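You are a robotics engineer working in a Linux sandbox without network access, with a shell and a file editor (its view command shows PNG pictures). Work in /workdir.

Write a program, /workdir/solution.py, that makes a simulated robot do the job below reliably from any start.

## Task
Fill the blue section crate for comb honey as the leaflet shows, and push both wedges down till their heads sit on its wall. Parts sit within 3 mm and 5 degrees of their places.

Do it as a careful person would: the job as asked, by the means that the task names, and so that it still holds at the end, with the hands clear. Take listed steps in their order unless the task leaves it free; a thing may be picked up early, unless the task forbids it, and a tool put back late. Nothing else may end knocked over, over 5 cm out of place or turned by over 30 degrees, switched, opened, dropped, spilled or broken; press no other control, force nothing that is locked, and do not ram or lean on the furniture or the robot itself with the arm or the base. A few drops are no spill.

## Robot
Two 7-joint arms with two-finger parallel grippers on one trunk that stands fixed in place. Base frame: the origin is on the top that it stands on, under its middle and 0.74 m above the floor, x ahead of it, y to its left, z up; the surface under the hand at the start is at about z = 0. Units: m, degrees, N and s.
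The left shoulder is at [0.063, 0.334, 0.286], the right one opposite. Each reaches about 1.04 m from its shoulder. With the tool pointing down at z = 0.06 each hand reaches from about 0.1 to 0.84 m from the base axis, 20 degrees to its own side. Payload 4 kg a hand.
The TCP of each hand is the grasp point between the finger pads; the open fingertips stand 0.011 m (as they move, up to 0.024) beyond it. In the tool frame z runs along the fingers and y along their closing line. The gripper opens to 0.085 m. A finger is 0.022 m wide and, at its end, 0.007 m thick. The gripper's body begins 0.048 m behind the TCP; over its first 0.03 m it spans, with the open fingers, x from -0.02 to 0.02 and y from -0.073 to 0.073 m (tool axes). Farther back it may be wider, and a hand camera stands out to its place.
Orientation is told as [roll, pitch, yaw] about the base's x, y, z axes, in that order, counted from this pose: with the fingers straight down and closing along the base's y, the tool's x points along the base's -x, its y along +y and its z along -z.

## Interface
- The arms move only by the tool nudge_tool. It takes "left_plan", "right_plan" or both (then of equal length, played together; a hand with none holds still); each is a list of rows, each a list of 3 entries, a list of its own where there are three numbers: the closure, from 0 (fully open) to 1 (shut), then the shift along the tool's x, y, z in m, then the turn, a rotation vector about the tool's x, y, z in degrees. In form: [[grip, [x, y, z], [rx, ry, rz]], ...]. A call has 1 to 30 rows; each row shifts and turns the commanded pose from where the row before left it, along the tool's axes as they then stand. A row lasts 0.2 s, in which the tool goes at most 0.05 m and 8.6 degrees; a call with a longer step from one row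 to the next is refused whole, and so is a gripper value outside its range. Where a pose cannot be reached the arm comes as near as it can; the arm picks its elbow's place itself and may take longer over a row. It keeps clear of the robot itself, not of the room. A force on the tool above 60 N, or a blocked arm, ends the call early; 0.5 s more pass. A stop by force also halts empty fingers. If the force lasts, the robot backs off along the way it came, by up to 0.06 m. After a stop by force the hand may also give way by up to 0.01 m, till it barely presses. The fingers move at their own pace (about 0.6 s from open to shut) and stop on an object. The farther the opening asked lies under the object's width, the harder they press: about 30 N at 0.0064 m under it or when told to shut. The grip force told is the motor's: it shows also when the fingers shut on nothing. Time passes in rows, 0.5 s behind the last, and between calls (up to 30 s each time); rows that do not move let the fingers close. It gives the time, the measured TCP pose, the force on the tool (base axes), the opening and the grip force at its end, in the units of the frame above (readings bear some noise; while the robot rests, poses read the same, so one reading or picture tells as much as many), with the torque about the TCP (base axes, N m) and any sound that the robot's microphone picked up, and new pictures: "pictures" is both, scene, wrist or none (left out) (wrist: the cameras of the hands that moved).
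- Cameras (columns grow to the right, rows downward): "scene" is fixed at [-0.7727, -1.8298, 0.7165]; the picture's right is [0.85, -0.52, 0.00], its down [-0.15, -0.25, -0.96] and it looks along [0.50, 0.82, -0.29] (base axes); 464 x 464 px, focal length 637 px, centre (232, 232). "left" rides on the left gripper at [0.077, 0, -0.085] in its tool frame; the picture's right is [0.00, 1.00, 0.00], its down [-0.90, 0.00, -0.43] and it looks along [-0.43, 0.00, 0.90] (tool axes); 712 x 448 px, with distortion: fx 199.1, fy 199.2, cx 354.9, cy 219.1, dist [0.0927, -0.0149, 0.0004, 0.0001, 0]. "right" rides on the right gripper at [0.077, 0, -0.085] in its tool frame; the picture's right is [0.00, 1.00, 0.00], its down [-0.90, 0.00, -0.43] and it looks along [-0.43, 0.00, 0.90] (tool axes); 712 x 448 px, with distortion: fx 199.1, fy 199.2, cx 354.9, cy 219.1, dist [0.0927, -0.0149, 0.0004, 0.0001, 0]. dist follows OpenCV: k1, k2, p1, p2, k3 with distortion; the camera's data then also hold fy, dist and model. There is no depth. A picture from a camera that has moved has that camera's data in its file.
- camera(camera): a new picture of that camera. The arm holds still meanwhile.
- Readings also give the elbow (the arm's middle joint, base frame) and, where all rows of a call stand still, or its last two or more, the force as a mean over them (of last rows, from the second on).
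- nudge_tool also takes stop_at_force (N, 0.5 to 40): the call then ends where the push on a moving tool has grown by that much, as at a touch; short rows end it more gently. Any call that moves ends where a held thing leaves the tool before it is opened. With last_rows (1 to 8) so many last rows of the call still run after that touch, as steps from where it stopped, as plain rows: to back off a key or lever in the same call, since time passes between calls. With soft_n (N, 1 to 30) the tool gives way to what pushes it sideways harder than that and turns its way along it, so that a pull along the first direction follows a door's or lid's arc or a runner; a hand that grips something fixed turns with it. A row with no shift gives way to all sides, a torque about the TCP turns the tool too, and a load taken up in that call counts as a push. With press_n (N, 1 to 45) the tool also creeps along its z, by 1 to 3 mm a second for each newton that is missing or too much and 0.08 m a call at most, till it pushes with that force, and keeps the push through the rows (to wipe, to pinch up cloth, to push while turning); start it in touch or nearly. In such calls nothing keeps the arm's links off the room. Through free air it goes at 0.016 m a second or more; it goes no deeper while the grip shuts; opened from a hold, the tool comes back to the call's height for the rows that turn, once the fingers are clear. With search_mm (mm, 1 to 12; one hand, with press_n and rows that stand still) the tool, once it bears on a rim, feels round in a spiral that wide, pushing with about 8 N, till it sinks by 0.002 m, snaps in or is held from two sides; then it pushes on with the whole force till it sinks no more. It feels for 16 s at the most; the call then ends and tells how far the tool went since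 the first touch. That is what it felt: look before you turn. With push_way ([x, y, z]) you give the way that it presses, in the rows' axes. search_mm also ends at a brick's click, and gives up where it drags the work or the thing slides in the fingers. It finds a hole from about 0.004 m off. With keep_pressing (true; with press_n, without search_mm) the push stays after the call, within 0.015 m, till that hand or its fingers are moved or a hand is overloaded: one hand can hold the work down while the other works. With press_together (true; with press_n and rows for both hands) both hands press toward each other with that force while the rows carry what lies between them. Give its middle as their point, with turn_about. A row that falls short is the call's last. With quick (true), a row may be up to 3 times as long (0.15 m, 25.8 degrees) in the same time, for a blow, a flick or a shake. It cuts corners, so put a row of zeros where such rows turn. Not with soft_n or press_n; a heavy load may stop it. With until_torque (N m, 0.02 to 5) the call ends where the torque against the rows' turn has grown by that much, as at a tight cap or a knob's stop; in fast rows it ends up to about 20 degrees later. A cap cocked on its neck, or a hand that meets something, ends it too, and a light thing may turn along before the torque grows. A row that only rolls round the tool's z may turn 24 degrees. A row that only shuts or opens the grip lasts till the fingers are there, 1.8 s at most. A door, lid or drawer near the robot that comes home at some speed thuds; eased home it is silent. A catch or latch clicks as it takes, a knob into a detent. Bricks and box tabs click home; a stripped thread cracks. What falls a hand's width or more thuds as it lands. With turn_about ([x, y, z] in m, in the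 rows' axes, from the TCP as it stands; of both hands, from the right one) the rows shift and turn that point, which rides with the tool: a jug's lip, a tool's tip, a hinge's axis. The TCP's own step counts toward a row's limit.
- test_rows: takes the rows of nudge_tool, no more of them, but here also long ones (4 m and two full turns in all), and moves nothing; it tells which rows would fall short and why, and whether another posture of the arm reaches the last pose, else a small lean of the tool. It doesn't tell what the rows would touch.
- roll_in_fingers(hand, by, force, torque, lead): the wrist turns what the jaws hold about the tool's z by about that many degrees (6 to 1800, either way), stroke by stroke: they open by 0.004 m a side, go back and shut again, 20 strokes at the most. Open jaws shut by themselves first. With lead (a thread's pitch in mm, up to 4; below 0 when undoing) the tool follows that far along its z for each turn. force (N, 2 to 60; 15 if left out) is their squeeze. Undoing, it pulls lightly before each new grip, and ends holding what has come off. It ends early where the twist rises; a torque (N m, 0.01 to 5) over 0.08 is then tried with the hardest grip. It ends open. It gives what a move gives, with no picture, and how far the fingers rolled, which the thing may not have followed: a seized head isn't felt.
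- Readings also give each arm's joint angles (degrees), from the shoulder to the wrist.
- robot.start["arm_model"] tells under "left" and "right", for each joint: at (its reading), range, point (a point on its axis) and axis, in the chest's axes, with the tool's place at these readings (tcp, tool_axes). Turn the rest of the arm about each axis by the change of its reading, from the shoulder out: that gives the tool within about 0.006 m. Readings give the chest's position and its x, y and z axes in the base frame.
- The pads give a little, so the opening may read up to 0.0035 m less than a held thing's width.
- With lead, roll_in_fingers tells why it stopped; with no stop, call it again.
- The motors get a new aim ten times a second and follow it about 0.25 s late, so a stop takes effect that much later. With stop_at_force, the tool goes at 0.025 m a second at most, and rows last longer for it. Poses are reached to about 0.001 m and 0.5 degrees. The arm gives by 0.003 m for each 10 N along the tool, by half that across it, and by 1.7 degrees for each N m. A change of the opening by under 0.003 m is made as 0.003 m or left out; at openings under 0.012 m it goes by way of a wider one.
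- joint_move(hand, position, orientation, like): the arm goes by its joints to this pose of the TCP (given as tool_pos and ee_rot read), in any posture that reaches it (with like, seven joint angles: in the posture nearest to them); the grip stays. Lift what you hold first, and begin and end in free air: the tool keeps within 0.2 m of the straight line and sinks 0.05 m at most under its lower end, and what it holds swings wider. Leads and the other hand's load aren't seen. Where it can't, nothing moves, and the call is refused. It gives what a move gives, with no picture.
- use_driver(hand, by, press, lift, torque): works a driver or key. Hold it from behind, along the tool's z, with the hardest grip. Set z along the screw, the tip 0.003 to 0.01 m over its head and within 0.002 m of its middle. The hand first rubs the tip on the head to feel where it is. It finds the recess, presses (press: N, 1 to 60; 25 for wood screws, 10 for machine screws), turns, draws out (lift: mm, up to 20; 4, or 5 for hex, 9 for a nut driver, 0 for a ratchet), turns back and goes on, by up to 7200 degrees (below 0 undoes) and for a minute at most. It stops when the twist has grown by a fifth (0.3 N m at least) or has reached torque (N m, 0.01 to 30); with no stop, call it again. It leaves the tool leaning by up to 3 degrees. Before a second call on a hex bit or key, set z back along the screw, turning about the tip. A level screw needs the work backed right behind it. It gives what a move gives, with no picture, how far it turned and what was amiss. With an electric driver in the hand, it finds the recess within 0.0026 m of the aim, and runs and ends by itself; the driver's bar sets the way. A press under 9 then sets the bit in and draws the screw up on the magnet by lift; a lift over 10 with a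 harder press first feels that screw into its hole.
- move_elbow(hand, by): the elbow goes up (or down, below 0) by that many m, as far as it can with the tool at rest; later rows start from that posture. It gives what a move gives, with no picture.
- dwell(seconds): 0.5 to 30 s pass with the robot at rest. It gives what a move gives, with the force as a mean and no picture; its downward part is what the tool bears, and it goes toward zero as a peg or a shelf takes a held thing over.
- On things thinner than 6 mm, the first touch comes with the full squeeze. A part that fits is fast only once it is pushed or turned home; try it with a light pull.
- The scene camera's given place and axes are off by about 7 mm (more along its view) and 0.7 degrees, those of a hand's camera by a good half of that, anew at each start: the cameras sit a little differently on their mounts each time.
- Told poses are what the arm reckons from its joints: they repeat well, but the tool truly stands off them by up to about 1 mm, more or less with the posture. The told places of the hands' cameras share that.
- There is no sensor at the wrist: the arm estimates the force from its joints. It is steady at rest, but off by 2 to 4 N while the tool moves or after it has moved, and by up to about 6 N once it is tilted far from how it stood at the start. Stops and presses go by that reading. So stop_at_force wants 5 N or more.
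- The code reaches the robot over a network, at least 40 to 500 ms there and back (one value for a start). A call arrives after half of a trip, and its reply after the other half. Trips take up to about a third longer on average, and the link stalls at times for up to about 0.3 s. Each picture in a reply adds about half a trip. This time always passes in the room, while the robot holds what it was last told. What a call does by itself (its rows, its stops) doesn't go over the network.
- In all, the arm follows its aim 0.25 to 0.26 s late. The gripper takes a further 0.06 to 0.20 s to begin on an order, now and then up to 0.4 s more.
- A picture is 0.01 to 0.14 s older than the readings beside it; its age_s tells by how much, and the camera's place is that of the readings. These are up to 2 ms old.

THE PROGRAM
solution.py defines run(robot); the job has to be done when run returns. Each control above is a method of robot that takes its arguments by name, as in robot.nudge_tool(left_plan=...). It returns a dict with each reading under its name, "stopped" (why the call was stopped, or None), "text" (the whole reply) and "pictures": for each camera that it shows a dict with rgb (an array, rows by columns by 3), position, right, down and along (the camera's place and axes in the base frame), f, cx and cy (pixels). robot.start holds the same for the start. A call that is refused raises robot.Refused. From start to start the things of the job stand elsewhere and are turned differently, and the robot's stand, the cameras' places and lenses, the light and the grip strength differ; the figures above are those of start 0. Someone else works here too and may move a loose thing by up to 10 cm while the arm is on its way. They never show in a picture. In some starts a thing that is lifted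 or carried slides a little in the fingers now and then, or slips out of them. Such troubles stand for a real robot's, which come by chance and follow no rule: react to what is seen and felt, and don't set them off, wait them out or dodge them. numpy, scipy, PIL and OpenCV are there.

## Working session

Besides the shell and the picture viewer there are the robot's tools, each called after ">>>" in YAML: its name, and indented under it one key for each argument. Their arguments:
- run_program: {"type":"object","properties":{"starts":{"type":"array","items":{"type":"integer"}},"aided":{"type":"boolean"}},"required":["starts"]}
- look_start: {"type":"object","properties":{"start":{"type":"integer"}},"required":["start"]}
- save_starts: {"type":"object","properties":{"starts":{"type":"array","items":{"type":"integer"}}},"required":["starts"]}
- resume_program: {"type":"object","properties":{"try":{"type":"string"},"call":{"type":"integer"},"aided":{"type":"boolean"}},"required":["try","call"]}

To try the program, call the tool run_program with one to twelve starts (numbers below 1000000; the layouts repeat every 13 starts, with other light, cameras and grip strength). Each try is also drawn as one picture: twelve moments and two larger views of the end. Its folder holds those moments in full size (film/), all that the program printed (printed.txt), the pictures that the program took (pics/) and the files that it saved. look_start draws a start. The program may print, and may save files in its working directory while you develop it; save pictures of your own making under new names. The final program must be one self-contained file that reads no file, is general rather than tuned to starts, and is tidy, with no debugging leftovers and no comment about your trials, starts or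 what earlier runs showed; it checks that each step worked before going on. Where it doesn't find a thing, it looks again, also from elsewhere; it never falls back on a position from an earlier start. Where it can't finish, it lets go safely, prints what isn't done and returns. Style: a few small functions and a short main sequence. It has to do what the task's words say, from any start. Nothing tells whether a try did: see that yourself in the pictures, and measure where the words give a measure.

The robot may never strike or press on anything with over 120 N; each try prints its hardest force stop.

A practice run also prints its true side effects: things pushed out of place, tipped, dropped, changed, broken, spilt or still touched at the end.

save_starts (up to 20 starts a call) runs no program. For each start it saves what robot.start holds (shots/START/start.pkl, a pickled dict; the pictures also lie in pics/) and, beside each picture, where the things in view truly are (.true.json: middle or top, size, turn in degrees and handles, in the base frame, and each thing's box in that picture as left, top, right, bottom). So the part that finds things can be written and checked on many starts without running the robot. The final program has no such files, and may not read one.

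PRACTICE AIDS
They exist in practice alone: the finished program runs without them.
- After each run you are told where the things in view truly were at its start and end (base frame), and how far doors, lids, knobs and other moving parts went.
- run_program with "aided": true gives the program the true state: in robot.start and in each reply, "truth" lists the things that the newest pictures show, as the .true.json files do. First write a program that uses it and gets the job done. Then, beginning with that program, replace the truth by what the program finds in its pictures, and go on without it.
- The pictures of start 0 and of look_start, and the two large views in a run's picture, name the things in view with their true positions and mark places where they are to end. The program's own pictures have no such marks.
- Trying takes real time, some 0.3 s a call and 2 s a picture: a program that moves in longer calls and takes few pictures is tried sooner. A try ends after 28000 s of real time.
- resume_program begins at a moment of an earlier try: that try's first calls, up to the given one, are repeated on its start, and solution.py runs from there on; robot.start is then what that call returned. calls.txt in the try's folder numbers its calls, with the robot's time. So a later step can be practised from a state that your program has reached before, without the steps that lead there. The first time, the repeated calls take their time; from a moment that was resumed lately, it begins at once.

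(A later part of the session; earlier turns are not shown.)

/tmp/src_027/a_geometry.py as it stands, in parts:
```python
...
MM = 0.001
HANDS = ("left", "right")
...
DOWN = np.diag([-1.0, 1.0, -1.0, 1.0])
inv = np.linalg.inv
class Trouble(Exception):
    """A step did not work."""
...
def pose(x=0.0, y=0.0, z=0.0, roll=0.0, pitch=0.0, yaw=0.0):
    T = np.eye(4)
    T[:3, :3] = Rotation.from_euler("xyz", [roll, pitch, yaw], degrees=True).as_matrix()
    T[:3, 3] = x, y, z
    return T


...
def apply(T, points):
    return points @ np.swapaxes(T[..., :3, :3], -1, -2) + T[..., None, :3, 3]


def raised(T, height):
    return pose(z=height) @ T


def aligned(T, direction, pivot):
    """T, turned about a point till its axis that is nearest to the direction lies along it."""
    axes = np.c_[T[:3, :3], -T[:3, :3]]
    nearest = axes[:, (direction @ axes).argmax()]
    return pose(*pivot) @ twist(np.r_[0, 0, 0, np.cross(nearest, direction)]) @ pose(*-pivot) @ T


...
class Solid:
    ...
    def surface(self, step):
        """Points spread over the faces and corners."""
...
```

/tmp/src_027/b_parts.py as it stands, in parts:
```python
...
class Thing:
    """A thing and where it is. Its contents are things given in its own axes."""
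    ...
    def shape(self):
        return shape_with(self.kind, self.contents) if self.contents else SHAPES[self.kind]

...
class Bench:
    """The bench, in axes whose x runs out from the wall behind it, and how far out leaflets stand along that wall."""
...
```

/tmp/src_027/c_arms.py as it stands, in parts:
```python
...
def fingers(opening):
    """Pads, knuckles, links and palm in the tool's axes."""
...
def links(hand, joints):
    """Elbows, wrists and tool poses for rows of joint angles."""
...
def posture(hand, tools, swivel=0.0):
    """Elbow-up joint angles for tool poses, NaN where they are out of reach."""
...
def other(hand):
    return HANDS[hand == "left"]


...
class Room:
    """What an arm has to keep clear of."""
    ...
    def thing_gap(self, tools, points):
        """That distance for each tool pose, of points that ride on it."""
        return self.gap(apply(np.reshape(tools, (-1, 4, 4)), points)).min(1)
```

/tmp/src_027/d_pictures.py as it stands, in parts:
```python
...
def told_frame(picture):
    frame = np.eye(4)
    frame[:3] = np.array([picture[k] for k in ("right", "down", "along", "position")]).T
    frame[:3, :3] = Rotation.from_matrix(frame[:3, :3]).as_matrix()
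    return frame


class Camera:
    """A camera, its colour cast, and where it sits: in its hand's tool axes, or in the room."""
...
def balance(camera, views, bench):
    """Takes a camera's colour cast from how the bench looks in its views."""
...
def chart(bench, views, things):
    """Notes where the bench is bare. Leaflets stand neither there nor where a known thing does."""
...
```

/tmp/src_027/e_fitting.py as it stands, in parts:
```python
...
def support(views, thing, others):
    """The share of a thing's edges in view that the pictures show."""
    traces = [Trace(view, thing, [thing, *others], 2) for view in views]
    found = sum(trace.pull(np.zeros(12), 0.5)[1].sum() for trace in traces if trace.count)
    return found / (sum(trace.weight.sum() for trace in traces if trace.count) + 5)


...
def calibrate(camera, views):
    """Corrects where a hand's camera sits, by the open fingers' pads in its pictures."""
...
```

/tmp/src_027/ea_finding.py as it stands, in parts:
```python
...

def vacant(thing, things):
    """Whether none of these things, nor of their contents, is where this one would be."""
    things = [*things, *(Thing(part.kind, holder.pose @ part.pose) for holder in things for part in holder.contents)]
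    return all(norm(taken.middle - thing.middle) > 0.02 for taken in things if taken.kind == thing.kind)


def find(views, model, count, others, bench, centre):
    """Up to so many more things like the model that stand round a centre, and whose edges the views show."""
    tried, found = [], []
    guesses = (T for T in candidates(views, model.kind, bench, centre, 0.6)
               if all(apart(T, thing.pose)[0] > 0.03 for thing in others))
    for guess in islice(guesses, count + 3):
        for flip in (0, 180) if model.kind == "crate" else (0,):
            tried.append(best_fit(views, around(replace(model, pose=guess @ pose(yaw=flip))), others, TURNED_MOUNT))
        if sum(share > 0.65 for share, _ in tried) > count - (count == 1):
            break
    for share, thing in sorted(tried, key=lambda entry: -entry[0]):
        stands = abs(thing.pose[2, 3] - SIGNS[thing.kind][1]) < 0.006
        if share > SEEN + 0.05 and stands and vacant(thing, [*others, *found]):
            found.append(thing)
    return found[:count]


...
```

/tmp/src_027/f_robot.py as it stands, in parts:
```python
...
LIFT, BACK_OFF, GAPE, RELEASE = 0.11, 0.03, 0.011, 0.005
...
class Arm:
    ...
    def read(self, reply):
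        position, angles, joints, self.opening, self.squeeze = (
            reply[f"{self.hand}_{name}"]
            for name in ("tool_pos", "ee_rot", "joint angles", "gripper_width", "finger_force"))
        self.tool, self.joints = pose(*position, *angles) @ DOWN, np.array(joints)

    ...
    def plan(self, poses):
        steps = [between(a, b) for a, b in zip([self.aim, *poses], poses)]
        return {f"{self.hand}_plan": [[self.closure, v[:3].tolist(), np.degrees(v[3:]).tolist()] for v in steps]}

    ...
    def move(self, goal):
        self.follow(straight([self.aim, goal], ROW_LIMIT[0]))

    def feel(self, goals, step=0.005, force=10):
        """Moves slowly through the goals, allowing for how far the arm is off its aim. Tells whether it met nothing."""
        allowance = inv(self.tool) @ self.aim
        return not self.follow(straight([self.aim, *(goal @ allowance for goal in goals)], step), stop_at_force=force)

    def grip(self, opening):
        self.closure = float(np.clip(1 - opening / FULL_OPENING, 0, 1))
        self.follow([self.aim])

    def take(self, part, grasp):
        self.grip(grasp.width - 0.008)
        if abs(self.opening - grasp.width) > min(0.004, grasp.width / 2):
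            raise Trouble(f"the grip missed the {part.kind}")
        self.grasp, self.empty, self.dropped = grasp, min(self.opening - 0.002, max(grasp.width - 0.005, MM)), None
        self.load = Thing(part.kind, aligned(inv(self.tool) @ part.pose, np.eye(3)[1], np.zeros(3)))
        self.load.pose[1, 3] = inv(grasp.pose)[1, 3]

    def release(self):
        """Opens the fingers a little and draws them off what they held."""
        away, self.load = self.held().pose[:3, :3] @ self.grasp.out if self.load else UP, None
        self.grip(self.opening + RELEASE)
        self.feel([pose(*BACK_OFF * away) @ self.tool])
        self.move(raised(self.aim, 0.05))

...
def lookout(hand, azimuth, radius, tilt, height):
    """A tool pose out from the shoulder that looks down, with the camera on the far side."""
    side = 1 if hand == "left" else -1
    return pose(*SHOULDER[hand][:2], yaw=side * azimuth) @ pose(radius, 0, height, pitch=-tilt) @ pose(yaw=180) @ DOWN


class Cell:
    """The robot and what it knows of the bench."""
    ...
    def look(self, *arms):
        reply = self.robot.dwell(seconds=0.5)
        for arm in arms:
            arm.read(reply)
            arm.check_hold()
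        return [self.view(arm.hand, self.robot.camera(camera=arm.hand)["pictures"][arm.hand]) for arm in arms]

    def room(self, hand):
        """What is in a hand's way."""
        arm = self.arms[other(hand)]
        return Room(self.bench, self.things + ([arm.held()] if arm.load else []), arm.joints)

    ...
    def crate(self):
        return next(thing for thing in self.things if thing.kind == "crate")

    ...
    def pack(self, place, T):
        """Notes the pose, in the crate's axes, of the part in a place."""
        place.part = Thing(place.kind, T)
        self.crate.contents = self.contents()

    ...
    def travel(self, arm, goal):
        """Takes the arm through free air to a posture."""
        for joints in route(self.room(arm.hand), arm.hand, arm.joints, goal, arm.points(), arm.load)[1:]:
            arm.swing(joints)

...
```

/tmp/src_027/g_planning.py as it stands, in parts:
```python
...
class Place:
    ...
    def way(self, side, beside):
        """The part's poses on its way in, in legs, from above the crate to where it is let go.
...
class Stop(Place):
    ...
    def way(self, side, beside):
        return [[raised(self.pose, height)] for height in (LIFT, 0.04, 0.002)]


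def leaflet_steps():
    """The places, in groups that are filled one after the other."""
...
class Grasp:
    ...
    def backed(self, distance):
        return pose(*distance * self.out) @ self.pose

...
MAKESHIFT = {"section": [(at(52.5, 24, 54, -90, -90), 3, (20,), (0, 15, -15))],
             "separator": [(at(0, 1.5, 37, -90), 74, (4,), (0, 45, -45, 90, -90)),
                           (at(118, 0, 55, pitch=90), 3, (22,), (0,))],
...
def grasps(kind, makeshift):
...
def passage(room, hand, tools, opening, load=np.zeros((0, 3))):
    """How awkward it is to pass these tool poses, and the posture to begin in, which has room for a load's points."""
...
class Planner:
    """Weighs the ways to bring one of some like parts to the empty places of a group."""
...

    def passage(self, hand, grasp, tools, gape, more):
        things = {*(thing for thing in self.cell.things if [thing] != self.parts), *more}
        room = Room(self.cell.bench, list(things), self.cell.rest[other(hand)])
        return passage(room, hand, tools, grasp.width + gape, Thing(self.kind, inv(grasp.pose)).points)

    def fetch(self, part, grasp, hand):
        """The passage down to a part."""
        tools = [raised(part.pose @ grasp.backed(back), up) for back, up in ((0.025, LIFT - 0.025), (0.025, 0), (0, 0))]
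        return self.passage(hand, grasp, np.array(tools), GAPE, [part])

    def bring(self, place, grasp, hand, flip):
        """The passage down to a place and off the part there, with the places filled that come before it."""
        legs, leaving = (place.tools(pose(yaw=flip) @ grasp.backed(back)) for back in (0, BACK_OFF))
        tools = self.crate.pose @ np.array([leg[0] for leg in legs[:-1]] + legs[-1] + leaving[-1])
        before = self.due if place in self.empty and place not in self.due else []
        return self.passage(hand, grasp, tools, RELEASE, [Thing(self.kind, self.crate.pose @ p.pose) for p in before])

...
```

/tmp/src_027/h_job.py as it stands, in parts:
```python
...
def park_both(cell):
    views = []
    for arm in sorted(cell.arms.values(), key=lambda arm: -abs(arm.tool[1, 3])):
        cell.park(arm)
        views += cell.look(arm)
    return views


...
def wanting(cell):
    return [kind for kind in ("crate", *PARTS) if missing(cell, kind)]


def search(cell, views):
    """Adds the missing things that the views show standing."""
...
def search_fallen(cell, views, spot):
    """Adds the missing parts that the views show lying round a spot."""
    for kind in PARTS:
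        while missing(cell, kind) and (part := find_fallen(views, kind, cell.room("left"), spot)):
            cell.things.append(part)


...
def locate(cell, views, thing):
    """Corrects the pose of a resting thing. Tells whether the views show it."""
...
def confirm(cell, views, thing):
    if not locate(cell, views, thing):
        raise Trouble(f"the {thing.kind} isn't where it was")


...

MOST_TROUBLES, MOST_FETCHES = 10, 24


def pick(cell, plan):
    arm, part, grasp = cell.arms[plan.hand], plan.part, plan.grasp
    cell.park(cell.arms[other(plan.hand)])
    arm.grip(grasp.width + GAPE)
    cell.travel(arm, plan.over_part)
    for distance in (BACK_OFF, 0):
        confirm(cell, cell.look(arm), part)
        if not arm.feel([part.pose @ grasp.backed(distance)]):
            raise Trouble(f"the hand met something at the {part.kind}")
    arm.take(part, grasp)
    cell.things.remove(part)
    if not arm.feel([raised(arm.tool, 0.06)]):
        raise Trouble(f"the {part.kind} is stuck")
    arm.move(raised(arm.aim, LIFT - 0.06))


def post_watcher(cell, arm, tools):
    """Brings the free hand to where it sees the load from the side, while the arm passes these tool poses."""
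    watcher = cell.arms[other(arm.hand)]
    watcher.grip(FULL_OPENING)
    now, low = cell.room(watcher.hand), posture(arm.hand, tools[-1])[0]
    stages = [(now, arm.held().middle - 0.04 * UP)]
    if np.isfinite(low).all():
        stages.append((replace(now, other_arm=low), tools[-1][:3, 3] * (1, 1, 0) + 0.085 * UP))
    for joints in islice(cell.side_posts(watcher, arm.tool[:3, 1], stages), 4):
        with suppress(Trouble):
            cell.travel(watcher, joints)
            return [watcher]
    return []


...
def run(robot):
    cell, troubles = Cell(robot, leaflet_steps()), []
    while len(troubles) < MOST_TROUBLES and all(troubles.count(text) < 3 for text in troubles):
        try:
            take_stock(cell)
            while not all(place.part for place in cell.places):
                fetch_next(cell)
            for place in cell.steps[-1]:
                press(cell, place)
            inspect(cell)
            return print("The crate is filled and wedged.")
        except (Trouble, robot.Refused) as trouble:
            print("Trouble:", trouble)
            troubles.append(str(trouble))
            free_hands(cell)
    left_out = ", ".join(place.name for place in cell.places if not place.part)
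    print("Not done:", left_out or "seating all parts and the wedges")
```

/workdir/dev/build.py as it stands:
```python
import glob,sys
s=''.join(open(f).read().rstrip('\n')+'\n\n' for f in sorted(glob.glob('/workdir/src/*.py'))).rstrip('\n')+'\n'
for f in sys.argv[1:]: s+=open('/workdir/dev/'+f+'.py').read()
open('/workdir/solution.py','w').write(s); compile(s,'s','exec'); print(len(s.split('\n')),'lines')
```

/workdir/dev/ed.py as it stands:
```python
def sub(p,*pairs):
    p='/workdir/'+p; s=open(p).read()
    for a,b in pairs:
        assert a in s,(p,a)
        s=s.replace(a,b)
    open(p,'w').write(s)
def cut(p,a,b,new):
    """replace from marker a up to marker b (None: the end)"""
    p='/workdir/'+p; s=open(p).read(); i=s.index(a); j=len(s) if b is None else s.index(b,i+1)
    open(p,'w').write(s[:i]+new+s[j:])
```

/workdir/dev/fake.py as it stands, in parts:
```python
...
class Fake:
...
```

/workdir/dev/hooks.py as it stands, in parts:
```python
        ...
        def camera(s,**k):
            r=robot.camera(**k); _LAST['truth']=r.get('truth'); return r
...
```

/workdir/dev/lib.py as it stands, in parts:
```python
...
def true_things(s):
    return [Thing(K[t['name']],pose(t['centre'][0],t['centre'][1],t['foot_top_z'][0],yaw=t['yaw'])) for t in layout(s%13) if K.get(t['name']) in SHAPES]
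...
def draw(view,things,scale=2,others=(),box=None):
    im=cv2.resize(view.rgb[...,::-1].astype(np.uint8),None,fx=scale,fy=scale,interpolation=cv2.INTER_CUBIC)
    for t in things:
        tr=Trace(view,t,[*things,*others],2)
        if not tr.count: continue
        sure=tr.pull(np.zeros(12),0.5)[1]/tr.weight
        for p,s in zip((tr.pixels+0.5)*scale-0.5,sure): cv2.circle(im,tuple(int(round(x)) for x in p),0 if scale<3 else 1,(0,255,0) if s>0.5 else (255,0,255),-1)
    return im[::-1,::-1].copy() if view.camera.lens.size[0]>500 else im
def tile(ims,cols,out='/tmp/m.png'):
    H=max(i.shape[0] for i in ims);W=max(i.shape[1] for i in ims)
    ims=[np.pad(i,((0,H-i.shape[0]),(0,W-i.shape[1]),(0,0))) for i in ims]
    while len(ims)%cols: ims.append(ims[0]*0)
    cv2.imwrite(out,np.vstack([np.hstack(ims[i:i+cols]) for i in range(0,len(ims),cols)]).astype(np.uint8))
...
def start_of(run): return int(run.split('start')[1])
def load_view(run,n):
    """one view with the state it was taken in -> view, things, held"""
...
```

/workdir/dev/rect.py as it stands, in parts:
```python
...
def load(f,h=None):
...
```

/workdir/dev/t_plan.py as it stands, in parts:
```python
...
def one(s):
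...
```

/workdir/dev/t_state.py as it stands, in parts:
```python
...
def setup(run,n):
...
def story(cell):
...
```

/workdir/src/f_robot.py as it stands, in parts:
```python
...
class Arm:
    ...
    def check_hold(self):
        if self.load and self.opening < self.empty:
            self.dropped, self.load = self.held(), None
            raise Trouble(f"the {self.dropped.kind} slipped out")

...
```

View /tmp/m.png

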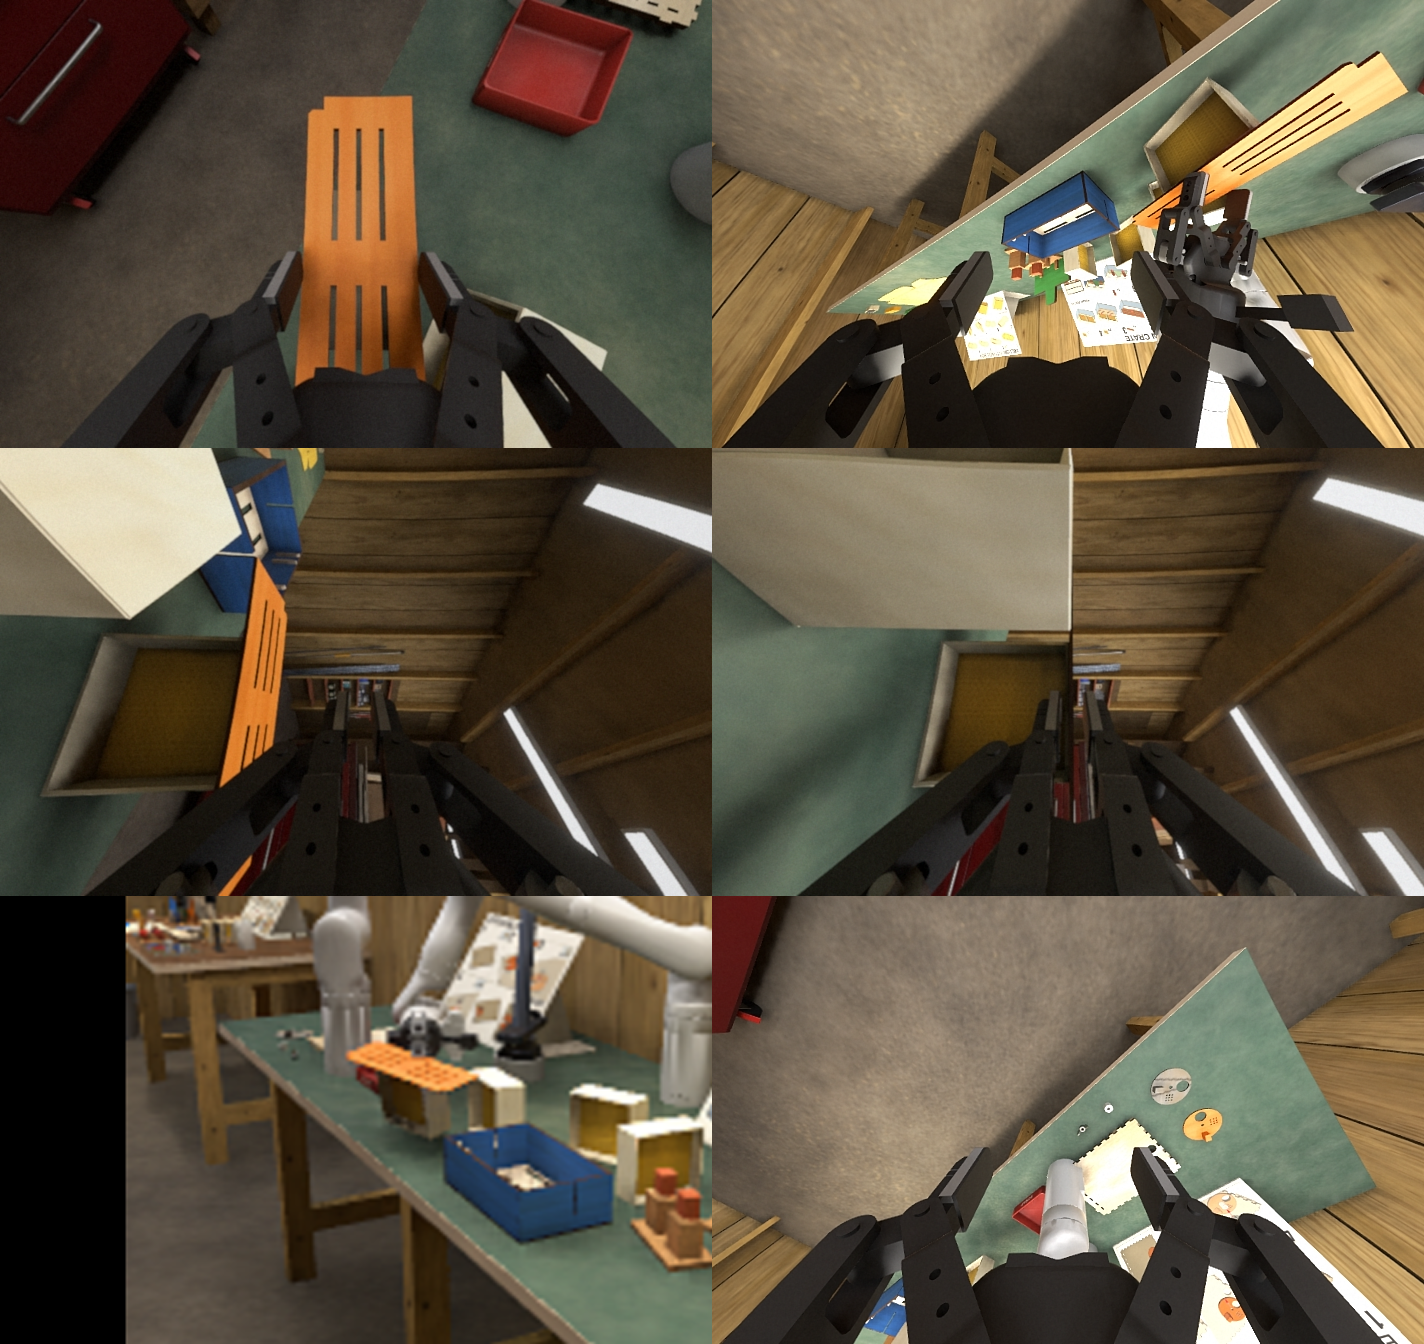

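```bash
cd /workdir; cat dev/t_state.py; cat > dev/t_520.py <<'EOF'
exec(open('/workdir/dev/t_plan.py').read().split("def one(s)")[0])
exec(open('/workdir/dev/t_state.py').read().split("def story")[1].join(["def story",""]).split("if sys.argv[0]")[0])
cell=setup(0)
cell.things=[t for t in cell.things if t.kind not in('section','separator')]
cell.crate.pose=pose(0.215,-0.373,0,yaw=91)
P=cell.places
for p in P[:4]: cell.pack(p,p.pose)
t=Thing('section',pose(0.267,-0.311,0.075,yaw=-91)); cell.things.append(t)
pl=Planner(cell,[t],cell.steps[2]); print(pl.due[0].pose[:3,3])
ok=[(g,h) for g in grasps('section',False) for h in HANDS if pl.fetch(t,g,h)[1] is not None]
print(len(ok),[(h[0],(g.pose[:3,3]*1000).round().tolist(),g.pose[:3,2].round(1).tolist()) for g,h in ok][:10])
print(story(cell))
EOF
python dev/build.py hooks; OMP_NUM_THREADS=1 python dev/t_520.py
```

```text
# plans offline from the state of a run's view: t_state.py run:view ...
exec(open('/workdir/dev/lib.py').read()); exec(open('/workdir/dev/fake.py').read())
import time,os
cv2.setNumThreads(1)
def setup(run,n):
    v,th,_=load_view(run,n); st=pickle.load(open(f'/workdir/shots/{[0,1,2,3,4,5,6,20,8,9,10,11,12][start_of(run)%13]}/start.pkl','rb'))
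    cell=Cell(Fake(st),leaflet_steps()); cell.bench=Bench(*v.d['bench']); park_both(cell); cell.things=th
    views=[load_view(run,i)[0] for i in range(max(3,n-13),n)]; keep=cell.bench.stations,cell.bench.feet; chart(cell.bench,views,th); cell.bench.stations,cell.bench.feet=keep
    for p in cell.places: p.part=next((c for c in cell.crate.contents if c.kind==p.kind and norm((c.pose-p.pose)[:3,3])<0.03),None)
    last=max([i for i,g in enumerate(cell.steps) if any(p.part for p in g)],default=0)
    for g in cell.steps[:last]:
        for p in g: p.part=p.part or Thing(p.kind,p.pose)
    return cell
def show(p): 
    a,b=p.part.pose@p.grasp.pose,p.place.pose@p.flip@p.grasp.pose
    return f"{'STOP z%.0f'%(p.place.pose[2,3]*1000) if isinstance(p.place,Stop) else 'in'} {p.hand[0]} e{p.effort:.0f} w{p.grasp.width*1000:.0f} lean {np.degrees(np.arccos(-a[2,2].clip(-1,1))):.0f}>{np.degrees(np.arccos(-b[2,2].clip(-1,1))):.0f}"
def story(cell):
    global take_stock
    t0=time.time(); out=[]; take_stock=lambda c:None
    try:
        for _ in range(4):
            p=plan_next(cell); cell.tries.append(p)
            out.append(show(p)); arm=cell.arms[p.hand]
            cell.park(cell.arms[other(p.hand)]); arm.grip(p.grasp.width+GAPE); cell.travel(arm,p.over_part)
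            cell.things.remove(p.part); arm.empty=0; arm.load=Thing(p.part.kind,inv(p.grasp.pose)); cell.travel(arm,p.over_place); arm.load=None
            if not isinstance(p.place,Stop): break
            cell.things.append(Thing(p.part.kind,cell.crate.pose@p.place.pose@p.flip).top_up())
    except Trouble as e: out.append('** '+str(e))
    return ' | '.join(out)+f' {time.time()-t0:.0f}s'
if sys.argv[0].endswith('t_state.py'):
  for a in sys.argv[1:]:
    run,n=a.split(':'); print(a,story(setup(run,int(n))),flush=True)
1898 lines
[ 0.054 -0.015  0.005]
368 [('l', [-16.0, 0.0, 108.0], [0.8, 0.0, -0.6]), ('r', [-16.0, 0.0, 108.0], [0.8, 0.0, -0.6]), ('l', [-16.0, 0.0, 112.0], [0.8, 0.0, -0.6]), ('r', [-16.0, 0.0, 112.0], [0.8, 0.0, -0.6]), ('l', [-16.0, 0.0, 108.0], [0.8, 0.0, -0.6]), ('r', [-16.0, 0.0, 108.0], [0.8, 0.0, -0.6]), ('l', [-16.0, 0.0, 112.0], [0.8, 0.0, -0.6]), ('r', [-16.0, 0.0, 112.0], [0.8, 0.0, -0.6]), ('l', [-13.0, 0.0, 109.0], [0.6, 0.0, -0.8]), ('r', [-13.0, 0.0, 109.0], [0.6, 0.0, -0.8])]Traceback (most recent call last):
  File "/workdir/dev/t_520.py", line 12, in <module>
    print(story(cell))
          ~~~~~^^^^^^
  File "<string>", line 7, in story
NameError: name 'show' is not defined
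```

```bash
cd /workdir; cat > dev/t_520.py <<'EOF'
exec(open('/workdir/dev/t_state.py').read().split("if sys.argv[0]")[0])
def true_cell(s):
    st=pickle.load(open(f'/workdir/shots/{s}/start.pkl','rb')); cell=Cell(Fake(st),leaflet_steps())
    park_both(cell); cell.things=true_things(s)
    cell.bench=Bench(*pickle.load(open(sorted(glob.glob(f'/workdir/dev/bench{s%13}_*'))[0],'rb')))
    cell.bench.bare=np.full((140,600),0.1)
    return cell
if __name__=='__main__':
  cell=true_cell(0)
  cell.things=[t for t in cell.things if t.kind not in('section','separator')]
  cell.crate.pose=pose(0.215,-0.373,0,yaw=91)
  P=cell.places
  for p in P[:4]: cell.pack(p,p.pose)
  t=Thing('section',pose(0.267,-0.311,0.075,yaw=-91)); cell.things.append(t)
  print(story(cell))
EOF
OMP_NUM_THREADS=1 python dev/t_520.py; ls runs/027_start520/pics | grep png | tail -42 | tr '\n' ' '; ls runs/*_start0 runs/*_start13 -d
```

```text
in l e3 w48 lean 10>10 1s
270_right.png 271_left.png 278_left.png 281_left.png 289_right.png 295_left.png 301_left.png 309_right.png 312_right.png 315_right.png 318_right.png 321_right.png 325_right.png 335_left.png 338_left.png 348_right.png 355_left.png 361_left.png 368_right.png 371_right.png 374_right.png 377_right.png 380_right.png 383_right.png 390_left.png 392_right.png 397_left.png 403_right.png 406_right.png 410_right.png 413_right.png 416_right.png 419_right.png 426_right.png 428_left.png 433_left.png 439_right.png 442_right.png 445_right.png 449_right.png 452_right.png 455_right.png runs/009_start0
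runs/013_start0
runs/014_start13
runs/016_start0
runs/017_start13
runs/018_start0
runs/020_start0
runs/023_start13
```

```bash
cd /workdir; cat > dev/replay.py <<'EOF'
# views from the pictures of a plain run; calibrates as the program does
exec(open('/workdir/dev/t_520.py').read().split("if __name__")[0])
class Run:
    def __init__(s,run):
        s.run=run; s.names=sorted(f.split('/')[-1][:-4] for f in glob.glob(f'/workdir/runs/{run}/pics/*.png'))
        n=[0,1,2,3,4,5,6,20,8,9,10,11,12][start_of(run)%13]; s.cell=true_cell(n)
        st=pickle.load(open(f'/workdir/shots/{n}/start.pkl','rb'))
        s.told={h:inv(pose(*st[h+'_tool_pos'],*st[h+'_ee_rot'])@DOWN)@told_frame(st['pictures'][h]) for h in HANDS}
        s.cams={h:Camera(s.pic('000_'+h),told_frame(s.pic('000_'+h))@inv(s.told[h])) for h in HANDS}
        V=[s.view(x) for x in s.names[:12] if 'scene' not in x]
        for c in s.cams.values(): calibrate(c,V); balance(c,V,s.cell.bench)
        s.first=V
    def pic(s,name):
        p=json.load(open(f'/workdir/runs/{s.run}/pics/{name}.json')); p['rgb']=cv2.imread(f'/workdir/runs/{s.run}/pics/{name}.png')[...,::-1].copy(); return p
    def view(s,name,opening=0.085):
        hand=name.split('_')[1]; p=s.pic(name); tool=told_frame(p)@inv(s.told[hand])
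        park=posture(other(hand),lookout(other(hand),90,0.3,0,0.34))[0]
        arms={hand:NS(camera=s.cams[hand],tool=tool,joints=posture(hand,tool)[0],opening=opening),other(hand):NS(tool=links(other(hand),park)[2][0],joints=park,opening=0.085)}
        return Cell.view(NS(arms=arms),hand,p)
    def views(s,a,b): return [s.view(x) for x in s.names if a<=int(x[:3])<=b]
EOF
cat > dev/t_r520.py <<'EOF'
exec(open('/workdir/dev/replay.py').read())
R=Run('027_start520'); cell=R.cell
cell.things=[t for t in cell.things if t.kind not in('section','separator')]
cell.crate.pose=pose(0.215,-0.373,0,yaw=91)
for p in cell.places[:4]: cell.pack(p,p.pose)
V=R.views(348,383); print(len(V))
for t in cell.things: print(t.kind,locate(cell,V,t),t.pose[:3,3])
cell.centre=cell.crate.pose[:2,3]; search(cell,V); print(wanting(cell)); search_fallen(cell,V,np.array([0.26,-0.3])); chart(cell.bench,V,cell.things)
S=[t for t in cell.things if t.kind=='section']
for t in S: print(t.pose[:3].round(3),t.middle,support(V,t,[x for x in cell.things if x is not t]))
tile([draw(v,S,1.6,[t for t in cell.things if t.kind!='section'])[60:560,220:920] for v in V[-4:]],2)
print(cell.bench.feet.round(2)[::12]); print(story(cell))
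EOF
OMP_NUM_THREADS=1 python dev/t_r520.py
```

```text
9
crate True [ 0.213 -0.373  0.   ]
follower True [ 0.287 -0.689  0.01 ]
wedge True [ 0.122 -0.543  0.01 ]
wedge True [ 0.118 -0.613  0.011]
wedge rack True [ 0.118 -0.578 -0.   ]
board rack True [ 0.263 -0.693 -0.   ]
[]
[[ 0.994  0.033 -0.101  0.211]
 [-0.03   0.999  0.034 -0.454]
 [ 0.102 -0.03   0.994 -0.001]] [ 0.205 -0.452  0.053] 0.5437272339132639
[0.31 0.31 0.31 0.31 0.31 0.31 0.31 0.31 0.31 0.31 0.31 0.31 0.15 0.15 0.26 0.26 0.26 0.26 0.26 0.26 0.26 0.26 0.14 0.14 0.14 0.14 0.14 0.19 0.3  0.29 0.28 0.27 0.26 0.25 0.24 0.14 0.14 0.14 0.14
 0.14 0.18 0.2  0.25 0.26 0.3  0.31 0.31 0.31 0.31 0.31]
** no hand can take the section 10s
```

```bash
cd /workdir; grep -H "slipped out" runs/016*/printed.txt runs/02[0124567]*/printed.txt | sed 's/runs.//;s/.printed.txt//;s/Trouble: the//;s/ slipped out//' | tr '\n' ';'; echo; ls -d runs/01[5-7]* runs/02[0124567]* | wc -l; cat dev/slips.py; cat dev/story.sh
```

```text
016_start0: wedge;016_start12: section;016_start17: wedge;016_start22: follower;020_start0: wedge;020_start101: section;020_start12: section;020_start12: follower;020_start17: wedge;021_start207: section;021_start207: wedge;022_start306: separator;024_start403: wedge;024_start404: follower;024_start407: section;027_start520: section;027_start520: section;027_start524: follower;027_start525: separator;027_start528: separator;027_start528: separator;027_start528: separator;
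72

# ---- dev: lets parts slip on their way, to practise the recovery
_DROP={}
@_wrap(Cell,'travel')
def _(old,cell,arm,goal):
    k=sum(bool(p.part) for p in cell.places)+_DROP['skipped']
    if not (arm.load and k in _DROP['at']): return old(cell,arm,goal)
    _DROP['at'].remove(k); rnd=_DROP['rnd']
    way=joint_line(route(cell.room(arm.hand),arm.hand,arm.joints,goal,arm.points(),arm.load),1)
    i=min(int(rnd.uniform(0.03,0.8)*len(way)),len(way)-1); old(cell,arm,way[i])
    d=links(arm.hand,way[min(i+4,len(way)-1)])[2][0][:3,3]-arm.tool[:3,3]; d=unit(d)*0.006*(norm(d)>0.004)
    load,a=arm.load,arm.closure; log('DROP',load.kind,arm.held().middle); arm.load=None; arm.closure=max(0,1-(arm.opening+0.008+0.012*(load.kind=="separator"))/0.085)
    arm.follow([pose(*d*j)@arm.aim for j in (1,2,3,3,3,3,3)]); arm.load=load; arm.closure=a; arm.follow([arm.aim]); arm.follow([arm.aim])
    raise Trouble('did not fall')
def run(robot):
    rnd=np.random.default_rng(int(abs(robot.start['left_tool_pos'][0]+robot.start['right_tool_pos'][1])*1e5)+SEED)
    _DROP.update(rnd=rnd,skipped=0,at={5,rnd.choice([6,7])}|({0} if rnd.random()<0.3 else set()),pushed=0)
    cell,troubles=Cell(robot,leaflet_steps()),[]
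    while len(troubles)<12:
        try:
            take_stock(cell)
            while not all(place.part for place in cell.places): fetch_next(cell)
            if not _DROP['skipped']:
                for place in cell.steps[-1]: press(cell,place)
                inspect(cell)
            return print('end, skipped',_DROP['skipped'])
        except Trouble as t:
            print('Trouble:',t); troubles.append(str(t)); free_hands(cell)
            empty=[p for p in cell.places if not p.part]
            if empty and troubles[-2:]==[str(t)]*2 and 'slipped' not in str(t):
                p=empty[0]; log('SKIP',p.name); print('skip',p.name); _DROP['skipped']+=1; troubles.append(''); STOCK[p.kind]-=1
                cell.places.remove(p); [g.remove(p) for g in cell.steps if p in g]
                odd=[x for x in cell.things if x.kind==p.kind]
                if missing(cell,p.kind)<0:
                    x=min(odd,key=lambda x:x.pose[2,2]); x.kind,x.contents='junk',(Thing(p.kind,np.eye(4)),)
SHAPES['junk']=Solid([block((-1,1),(-1,1),(0,1))]); SEED=3
for r in "$@"; do echo "== $r"; grep -E 'PLAN|STOP|TROUBLE|SWING|UNSEATED|DROP|FALLEN|SKIP' runs/$r/log.txt | sed -E 's/PLAN (a|the) //; s/section of the //; s/ grasp \[[^]]*\] z/ z/; s/ x \[.*//; s/STOP (left|right) stopped[^:]*: (.{22}).*/STOP(\2)/; s/ +/ /g; s/\[ /[/g; s/ \]/]/g' | uniq -f1 | cut -c1-130; done
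```

```bash
cd /workdir; python - <<'EOF'
exec(open('dev/ed.py').read())
# A: only repeats without a new try in between end the job
sub('src/h_job.py',("all(troubles.count(text) < 3 for text in troubles)","all(troubles.count(trouble) < 3 for trouble in troubles)"),
    ("troubles.append(str(trouble))","troubles.append((str(trouble), len(cell.tries)))"),
    ("MOST_TROUBLES, MOST_FETCHES = 10, 24","MOST_TROUBLES, MOST_FETCHES = 14, 28"))
# D: back out the way the hand came
cut('src/h_job.py','def pick(cell, plan):','def post_watcher','''def pick(cell, plan):
    """Takes a part and lifts it. A hand that meets something or misses backs out the way it came."""
    arm, part, grasp = cell.arms[plan.hand], plan.part, plan.grasp

    def approach(distance):
        confirm(cell, cell.look(arm), part)
        return arm.feel([part.pose @ grasp.backed(distance)])

    cell.park(cell.arms[other(plan.hand)])
    arm.grip(grasp.width + GAPE)
    cell.travel(arm, plan.over_part)
    if not approach(BACK_OFF):
        raise Trouble(f"the hand met something near the {part.kind}")
    outside = arm.tool
    if not (approach(0) and arm.take(part, grasp)):
        arm.grip(grasp.width + GAPE)
        arm.feel([outside])
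        raise Trouble(f"the hand got no hold of the {part.kind}")
    cell.things.remove(part)
    if not arm.feel([raised(arm.tool, 0.06)]):
        raise Trouble(f"the {part.kind} is stuck")
    arm.move(raised(arm.aim, LIFT - 0.06))


''')
cut('src/f_robot.py','    def take(self, part, grasp):','    def release','''    def take(self, part, grasp):
        """Shuts the fingers. Tells whether they hold something of the part's width."""
        self.grip(grasp.width - 0.008)
        if abs(self.opening - grasp.width) > min(0.004, grasp.width / 2):
            return False
        self.grasp, self.empty, self.dropped = grasp, min(self.opening - 0.002, max(grasp.width - 0.005, MM)), None
        self.load = Thing(part.kind, aligned(inv(self.tool) @ part.pose, np.eye(3)[1], np.zeros(3)))
        self.load.pose[1, 3] = inv(grasp.pose)[1, 3]
        return True

''')
# B
cut('src/ea_finding.py','def vacant','def find(','''def vacant(thing, things):
    """Whether no like thing among these, or among their contents, takes up the space that this one would."""
    things = [*things, *(Thing(part.kind, holder.pose @ part.pose) for holder in things for part in holder.contents)]
    low, high = thing.shape.low, thing.shape.high
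    space = apply(thing.pose, np.array(list(product(*np.linspace(low, high, 8)[1:-1].T))))
    shared = (apply(inv(taken.pose), space) for taken in things if taken.kind == thing.kind)
    return sum(((points > low) & (points < high)).all(1).mean() for points in shared) < 0.1


''')
# C
cut('src/g_planning.py','    def passage(self, hand, grasp','    def bring','''    def room(self, hand, more=()):
        """What is in a hand's way. Which of several parts will still be there isn't known, so they all count."""
        things = {*(thing for thing in self.cell.things if [thing] != self.parts), *more}
        return Room(self.cell.bench, list(things), self.cell.rest[other(hand)])

    def fetch(self, part, grasp, hand):
        """The passage down to a part, if the fingers shut on nothing else there."""
        tools = [raised(part.pose @ grasp.backed(back), up) for back, up in ((0.025, LIFT - 0.025), (0.025, 0), (0, 0))]
        effort, joints = passage(self.room(hand, [part]), hand, np.array(tools), self.kind, grasp, GAPE)
        others = replace(self.room(hand), things=[thing for thing in self.room(hand).things if thing is not part])
        if joints is not None and others.thing_gap(part.pose @ grasp.backed(0.003), pad_points(grasp.width))[0] < MM:
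            return np.inf, None
        return effort, joints

''')
EOF
sed -n '/^def passage/,/^@dataclass/p' src/g_planning.py | head -5; grep -n "passage(" src/*.py
```

```text
def passage(room, hand, tools, opening, load=np.zeros((0, 3))):
    """How awkward it is to pass these tool poses, and the posture to begin in, which has room for a load's points."""
    options = [(np.inf, None)]
    for swivel in (0, 20, -20, 40, -40):
        joints = posture(hand, tools, swivel)
src/g_planning.py:151:def passage(room, hand, tools, opening, load=np.zeros((0, 3))):
src/g_planning.py:196:        effort, joints = passage(self.room(hand, [part]), hand, np.array(tools), self.kind, grasp, GAPE)
src/g_planning.py:207:        return self.passage(hand, grasp, tools, RELEASE, [Thing(self.kind, self.crate.pose @ p.pose) for p in before])
src/g_planning.py:285:            effort, joints = passage(Room(cell.bench, cell.things, cell.rest[other(hand)]), hand, way, 0)
```

```bash
cd /workdir; python - <<'EOF'
exec(open('dev/ed.py').read())
cut('src/g_planning.py','    def room(self, hand, more=()):','    def bring','''    def room(self, hand, more=()):
        """What is in a hand's way. Of several parts, any may still be there."""
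        things = {*(thing for thing in self.cell.things if [thing] != self.parts), *more}
        return Room(self.cell.bench, list(things), self.cell.rest[other(hand)])

    def passage(self, hand, grasp, tools, gape, more):
        load = Thing(self.kind, inv(grasp.pose))
        return passage(self.room(hand, more), hand, tools, grasp.width + gape, load.points)

    def pinches_more(self, part, grasp, hand):
        """Whether the fingers would shut on something else along with the part."""
        room = self.room(hand)
        room.things = [thing for thing in room.things if thing is not part]
        return room.thing_gap(part.pose @ grasp.backed(0.003), fingers(grasp.width).surface(0.005))[0] < MM / 2

    def fetch(self, part, grasp, hand):
        """The passage down to a part."""
        tools = [raised(part.pose @ grasp.backed(back), up) for back, up in ((0.025, LIFT - 0.025), (0.025, 0), (0, 0))]
        effort, joints = self.passage(hand, grasp, np.array(tools), GAPE, [part])
        return (np.inf, None) if joints is None or self.pinches_more(part, grasp, hand) else (effort, joints)

''')
sub('src/g_planning.py',("74, (4,), (0, 45, -45, 90, -90)","74, (14, 4), (0, 45, -45, 90, -90)"))
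EOF
python dev/build.py hooks; python dev/lint.py | grep -v "^_\|shadows"; OMP_NUM_THREADS=1 python dev/t_r520.py; cat dev/t_fall3.py | head -50; cat dev/t_mc.py | head -50
```

```text
1922 lines
unused top ['run', '_sys', '_']
unused methods []
unused attrs set()
turned undefined {'angles'}
tumbles long 30
route long 50
log undefined {'a'}
way unused {'side', 'beside'}
camera unused {'s'}
joint_move unused {'s'}
9
crate True [ 0.213 -0.373  0.   ]
follower True [ 0.287 -0.689  0.01 ]
wedge True [ 0.122 -0.543  0.01 ]
wedge True [ 0.118 -0.613  0.011]
wedge rack True [ 0.118 -0.578 -0.   ]
board rack True [ 0.263 -0.693 -0.   ]
['section']
[[ 0.01  -1.    -0.003  0.267]
 [ 1.     0.01   0.    -0.311]
 [-0.    -0.003  1.     0.075]] [ 0.266 -0.311  0.129] 0.7028613477505541
[0.31 0.31 0.31 0.31 0.31 0.31 0.31 0.31 0.31 0.31 0.31 0.31 0.15 0.15 0.26 0.26 0.26 0.26 0.26 0.26 0.26 0.26 0.14 0.14 0.14 0.14 0.14 0.19 0.3  0.29 0.28 0.27 0.26 0.25 0.24 0.14 0.14 0.14 0.14
 0.14 0.18 0.2  0.25 0.26 0.3  0.31 0.31 0.31 0.31 0.31]
in l e3 w48 lean 10>10 1s
exec(open('/workdir/dev/t_fall.py').read()); exec(open('/workdir/dev/fake.py').read())
import os
cv2.setNumThreads(1)
k=int(sys.argv[1]); F=f'/workdir/dev/fallen{k}.pkl'
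if not os.path.exists(F):
    out=[]
    for run,kind,ns,mid,views,th,bench,new,alltrue in islice(cases(),k,None,2):
        t=find_fallen(views,kind,Room(bench,th,None),mid[:2])
        d=t and min(norm(t.middle-x['centre']) for x in alltrue)*1000
        if not t or d>4: print('miss',run,kind,ns[0],d); continue
        chart(bench,views+[load_view(run,n)[0] for n in range(5,12)][:0],th+[t]); bench.stations,bench.feet=views[0].d['bench'][1:]
        out.append((run,kind,ns[0],t.pose,[(x.kind,x.pose,[(c.kind,c.pose) for c in x.contents]) for x in th],(bench.frame,bench.stations,bench.feet,bench.bare.astype(np.float32))))
    pickle.dump(out,open(F,'wb'))
def setup(run,kind,n,T,th,b):
    st=pickle.load(open(f'/workdir/shots/{start_of(run)%13}/start.pkl','rb')); cell=Cell(Fake(st),leaflet_steps()); cell.bench=Bench(*b)
    park_both(cell); part=Thing(kind,T); cell.things=[Thing(t[0],t[1],tuple(Thing(*c) for c in t[2])) for t in th]
    for t in cell.things:
        if t.kind==kind: t.kind,t.contents='open pads',(Thing(kind,np.eye(4)),)
    cell.things.append(part)
    first=[p.kind for p in cell.places].index(kind)
    for i,p in enumerate(cell.places): p.part=i<first or any(c.kind==p.kind and norm((c.pose-p.pose)[:3,3])<0.02 for c in cell.crate.contents) or None
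    return cell,part
def show(p): 
    a,b=p.part.pose@p.grasp.pose,p.place.pose@p.flip@p.grasp.pose
    return f"{'STOP z%.0f'%(p.place.pose[2,3]*1000) if isinstance(p.place,Stop) else 'in'} {p.hand[0]} e{p.effort:.0f} w{p.grasp.width*1000:.0f} lean {np.degrees(np.arccos(-a[2,2].clip(-1,1))):.0f}>{np.degrees(np.arccos(-b[2,2].clip(-1,1))):.0f}"
if sys.argv[0].endswith('t_fall3.py'):
  for case in pickle.load(open(F,'rb')):
    if len(sys.argv)>2 and f'{case[0][9:]}:{case[2]}' not in sys.argv[2:] and case[1] not in sys.argv[2:]: continue
    cell,part=setup(*case); t0=time.time(); out=[]
    try:
        for _ in range(4):
            p=plan_next(cell)
            if not p.hand:
                cell.tries.append(p); _ts=take_stock; take_stock=lambda c:None; b=p.part.middle; drag(cell,p.part); out.append(f'drag {(p.part.middle-b)[:2]*100}'); continue
            out.append(show(p)); arm=cell.arms[p.hand]
            cell.park(cell.arms[other(p.hand)]); arm.grip(p.grasp.width+GAPE); cell.travel(arm,p.over_part)
            cell.things.remove(p.part); arm.empty=0; arm.load=Thing(p.part.kind,inv(p.grasp.pose)); cell.travel(arm,p.over_place); arm.load=None
            if not isinstance(p.place,Stop): break
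            cell.things.append(Thing(p.part.kind,cell.crate.pose@p.place.pose@p.flip).top_up())
    except Trouble as e: out.append('** '+str(e))
    print(case[0][9:],case[1][:3],case[2],f"z{part.middle[2]*1000:.0f} t{np.degrees(np.arccos(part.pose[2,2].clip(-1,1))):.0f} d{cell.bench.depth(part.middle):.2f}",' | '.join(out),f'{time.time()-t0:.0f}s',flush=True)
# fallen parts at random: is there a plan?
exec(open('/workdir/dev/t_state.py').read().split("if sys.argv[0]")[0])
from multiprocessing import Pool
import re,warnings; warnings.simplefilter('ignore')
RUNS={0:'021_start208',1:'021_start196',2:'022_start301',3:'021_start198',4:'021_start199',5:'022_start304',6:'021_start201',7:'020_start20',8:'021_start203',9:'020_start9',10:'021_start205',11:'021_start206',12:'021_start207'}
LIE={'wedge':[(90,0),(-90,0),(0,90),(0,-90)],'section':[(90,0),(90,0),(0,0)],'separator':[(90,0)],'follower':[(90,0),(-90,0)]}
def make(lay,kind,seed):
    run=RUNS[lay]; rnd=np.random.default_rng([lay,seed,len(kind)])
    n=int(re.search(r'v(\d+)',open(f'/workdir/runs/{run}/log.txt').read().split('PLAN')[1]).group(1))
    cell=setup(run,n); first=list(cell.things); order=[p for p in cell.places]; k=[i for i,p in enumerate(order) if p.kind==kind]; k=k[rnd.integers(len(k))]
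    for p in order[:k]:
        cell.things.remove(rnd.permutation([t for t in cell.things if t.kind==p.kind])[0]); cell.pack(p,p.pose)
    part=rnd.permutation([t for t in cell.things if t.kind==kind])[0]; cell.things.remove(part)
    a,b=part.middle[:2],cell.crate.pose[:2,3]
    while True:
        r,p=LIE[kind][rnd.integers(len(LIE[kind]))]
        T=pose(yaw=rnd.uniform(0,360))@pose(roll=r,pitch=p)@pose(*-part.shape.middle)
        T=pose(*rnd.normal(a+rnd.random()*(b-a),0.06),-Thing(kind,T).points[:,2].min())@T; t=Thing(kind,T).top_up(); pts=apply(t.pose,t.shape.surface(0.01))
        if Room(cell.bench,cell.things,None).gap(pts+0.002*UP).min()>0 and cell.bench.depth(t.middle)<0.68 and min(norm((pts-s)[:,:2]).min() for s in (*SHOULDER.values(),0))>0.055: break
    others=[x for x in cell.things if x.kind==kind]
    for x,p in zip(others,[p for p in order[k+1:] if p.kind==kind]): cell.things.remove(x); cell.pack(p,p.pose)
    if kind=='section':
        for i,p in enumerate(order[1:5]): p.part=None
        for p in order[1:4]: cell.pack(p,p.pose)
    g=apply(cell.bench.frame,plane(0.0,CHART_STEP,(BENCH_WIDTH/2,0),(BENCH_WIDTH/2,CHART_REACH))); free=cell.bench.bare>0
    for x in first:
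        if x not in cell.things and x.kind=='section': free|=x.shape.distance(apply(inv(x.pose),g))<0.025
    free&=t.shape.distance(apply(inv(t.pose),g))>0.005; cell.bench.bare=ndimage.distance_transform_edt(free)*CHART_STEP
    cell.things.append(t); return cell,t
def one(a):
    cell,t=make(*a); room=Room(cell.bench,[x for x in cell.things if x is not t],None)
    near=min(room.things,key=lambda x:x.shape.distance(apply(inv(x.pose),t.points)).min())
    s=f"{a} {t.middle[:2].round(2)} up {t.pose[2,:3].round()} depth {cell.bench.depth(t.middle):.2f} {near.kind} {near.shape.distance(apply(inv(near.pose),t.points)).min()*1000:.0f} post {min(norm((t.middle-s)[:2]) for s in (*SHOULDER.values(),0)):.2f}: "
    return s+story(cell)
if __name__=='__main__':
    jobs=eval(sys.argv[1])
    with Pool(2,maxtasksperchild=4) as p:
        for l in p.imap(one,jobs): print(l,flush=True)
```

```bash
cd /workdir; cat > dev/t_sup.py <<'EOF'
exec(open('/workdir/dev/t_state.py').read().split("if sys.argv[0]")[0])
import re
from multiprocessing import Pool
def one(run):
    n=int(re.search(r'v(\d+)',open(f'/workdir/runs/{run}/log.txt').read().split('PLAN')[1]).group(1))
    v,th,_=load_view(run,n); V=[]
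    for i in range(3,n):
        w=load_view(run,i)[0]; a=v.d['arms'][w.d['name']]; w.camera.mount,w.camera.cast=a['mount'],a['cast']; V.append(w)
    return run,len(V),[(t.kind,support(V,t,[x for x in th if x is not t])) for t in th]
if __name__=='__main__':
    runs=[f.split('/')[-2] for f in sorted(glob.glob('/workdir/runs/02[12356]*/log.txt'))]; S={}
    with Pool(2,maxtasksperchild=4) as p:
        for run,n,r in p.imap(one,runs):
            for k,s in r: S.setdefault(k,[]).append(s)
    print(len(runs))
    for k,s in S.items(): print(k,np.sort(s)[:8].round(2),np.median(s).round(2))
EOF
OMP_NUM_THREADS=1 timeout 550 python dev/t_sup.py
```

```text
31
crate [0.15 0.71 0.72 0.73 0.74 0.75 0.76 0.76] 0.78
section [0.66 0.66 0.69 0.7  0.7  0.7  0.7  0.71] 0.77
separator [0.56 0.57 0.59 0.62 0.65 0.65 0.66 0.67] 0.72
follower [0.75 0.76 0.77 0.77 0.77 0.78 0.78 0.78] 0.8
wedge rack [0.75 0.76 0.76 0.76 0.77 0.77 0.77 0.78] 0.8
wedge [0.69 0.69 0.7  0.7  0.71 0.71 0.72 0.72] 0.76
board rack [0.66 0.67 0.68 0.68 0.69 0.69 0.69 0.7 ] 0.74
```

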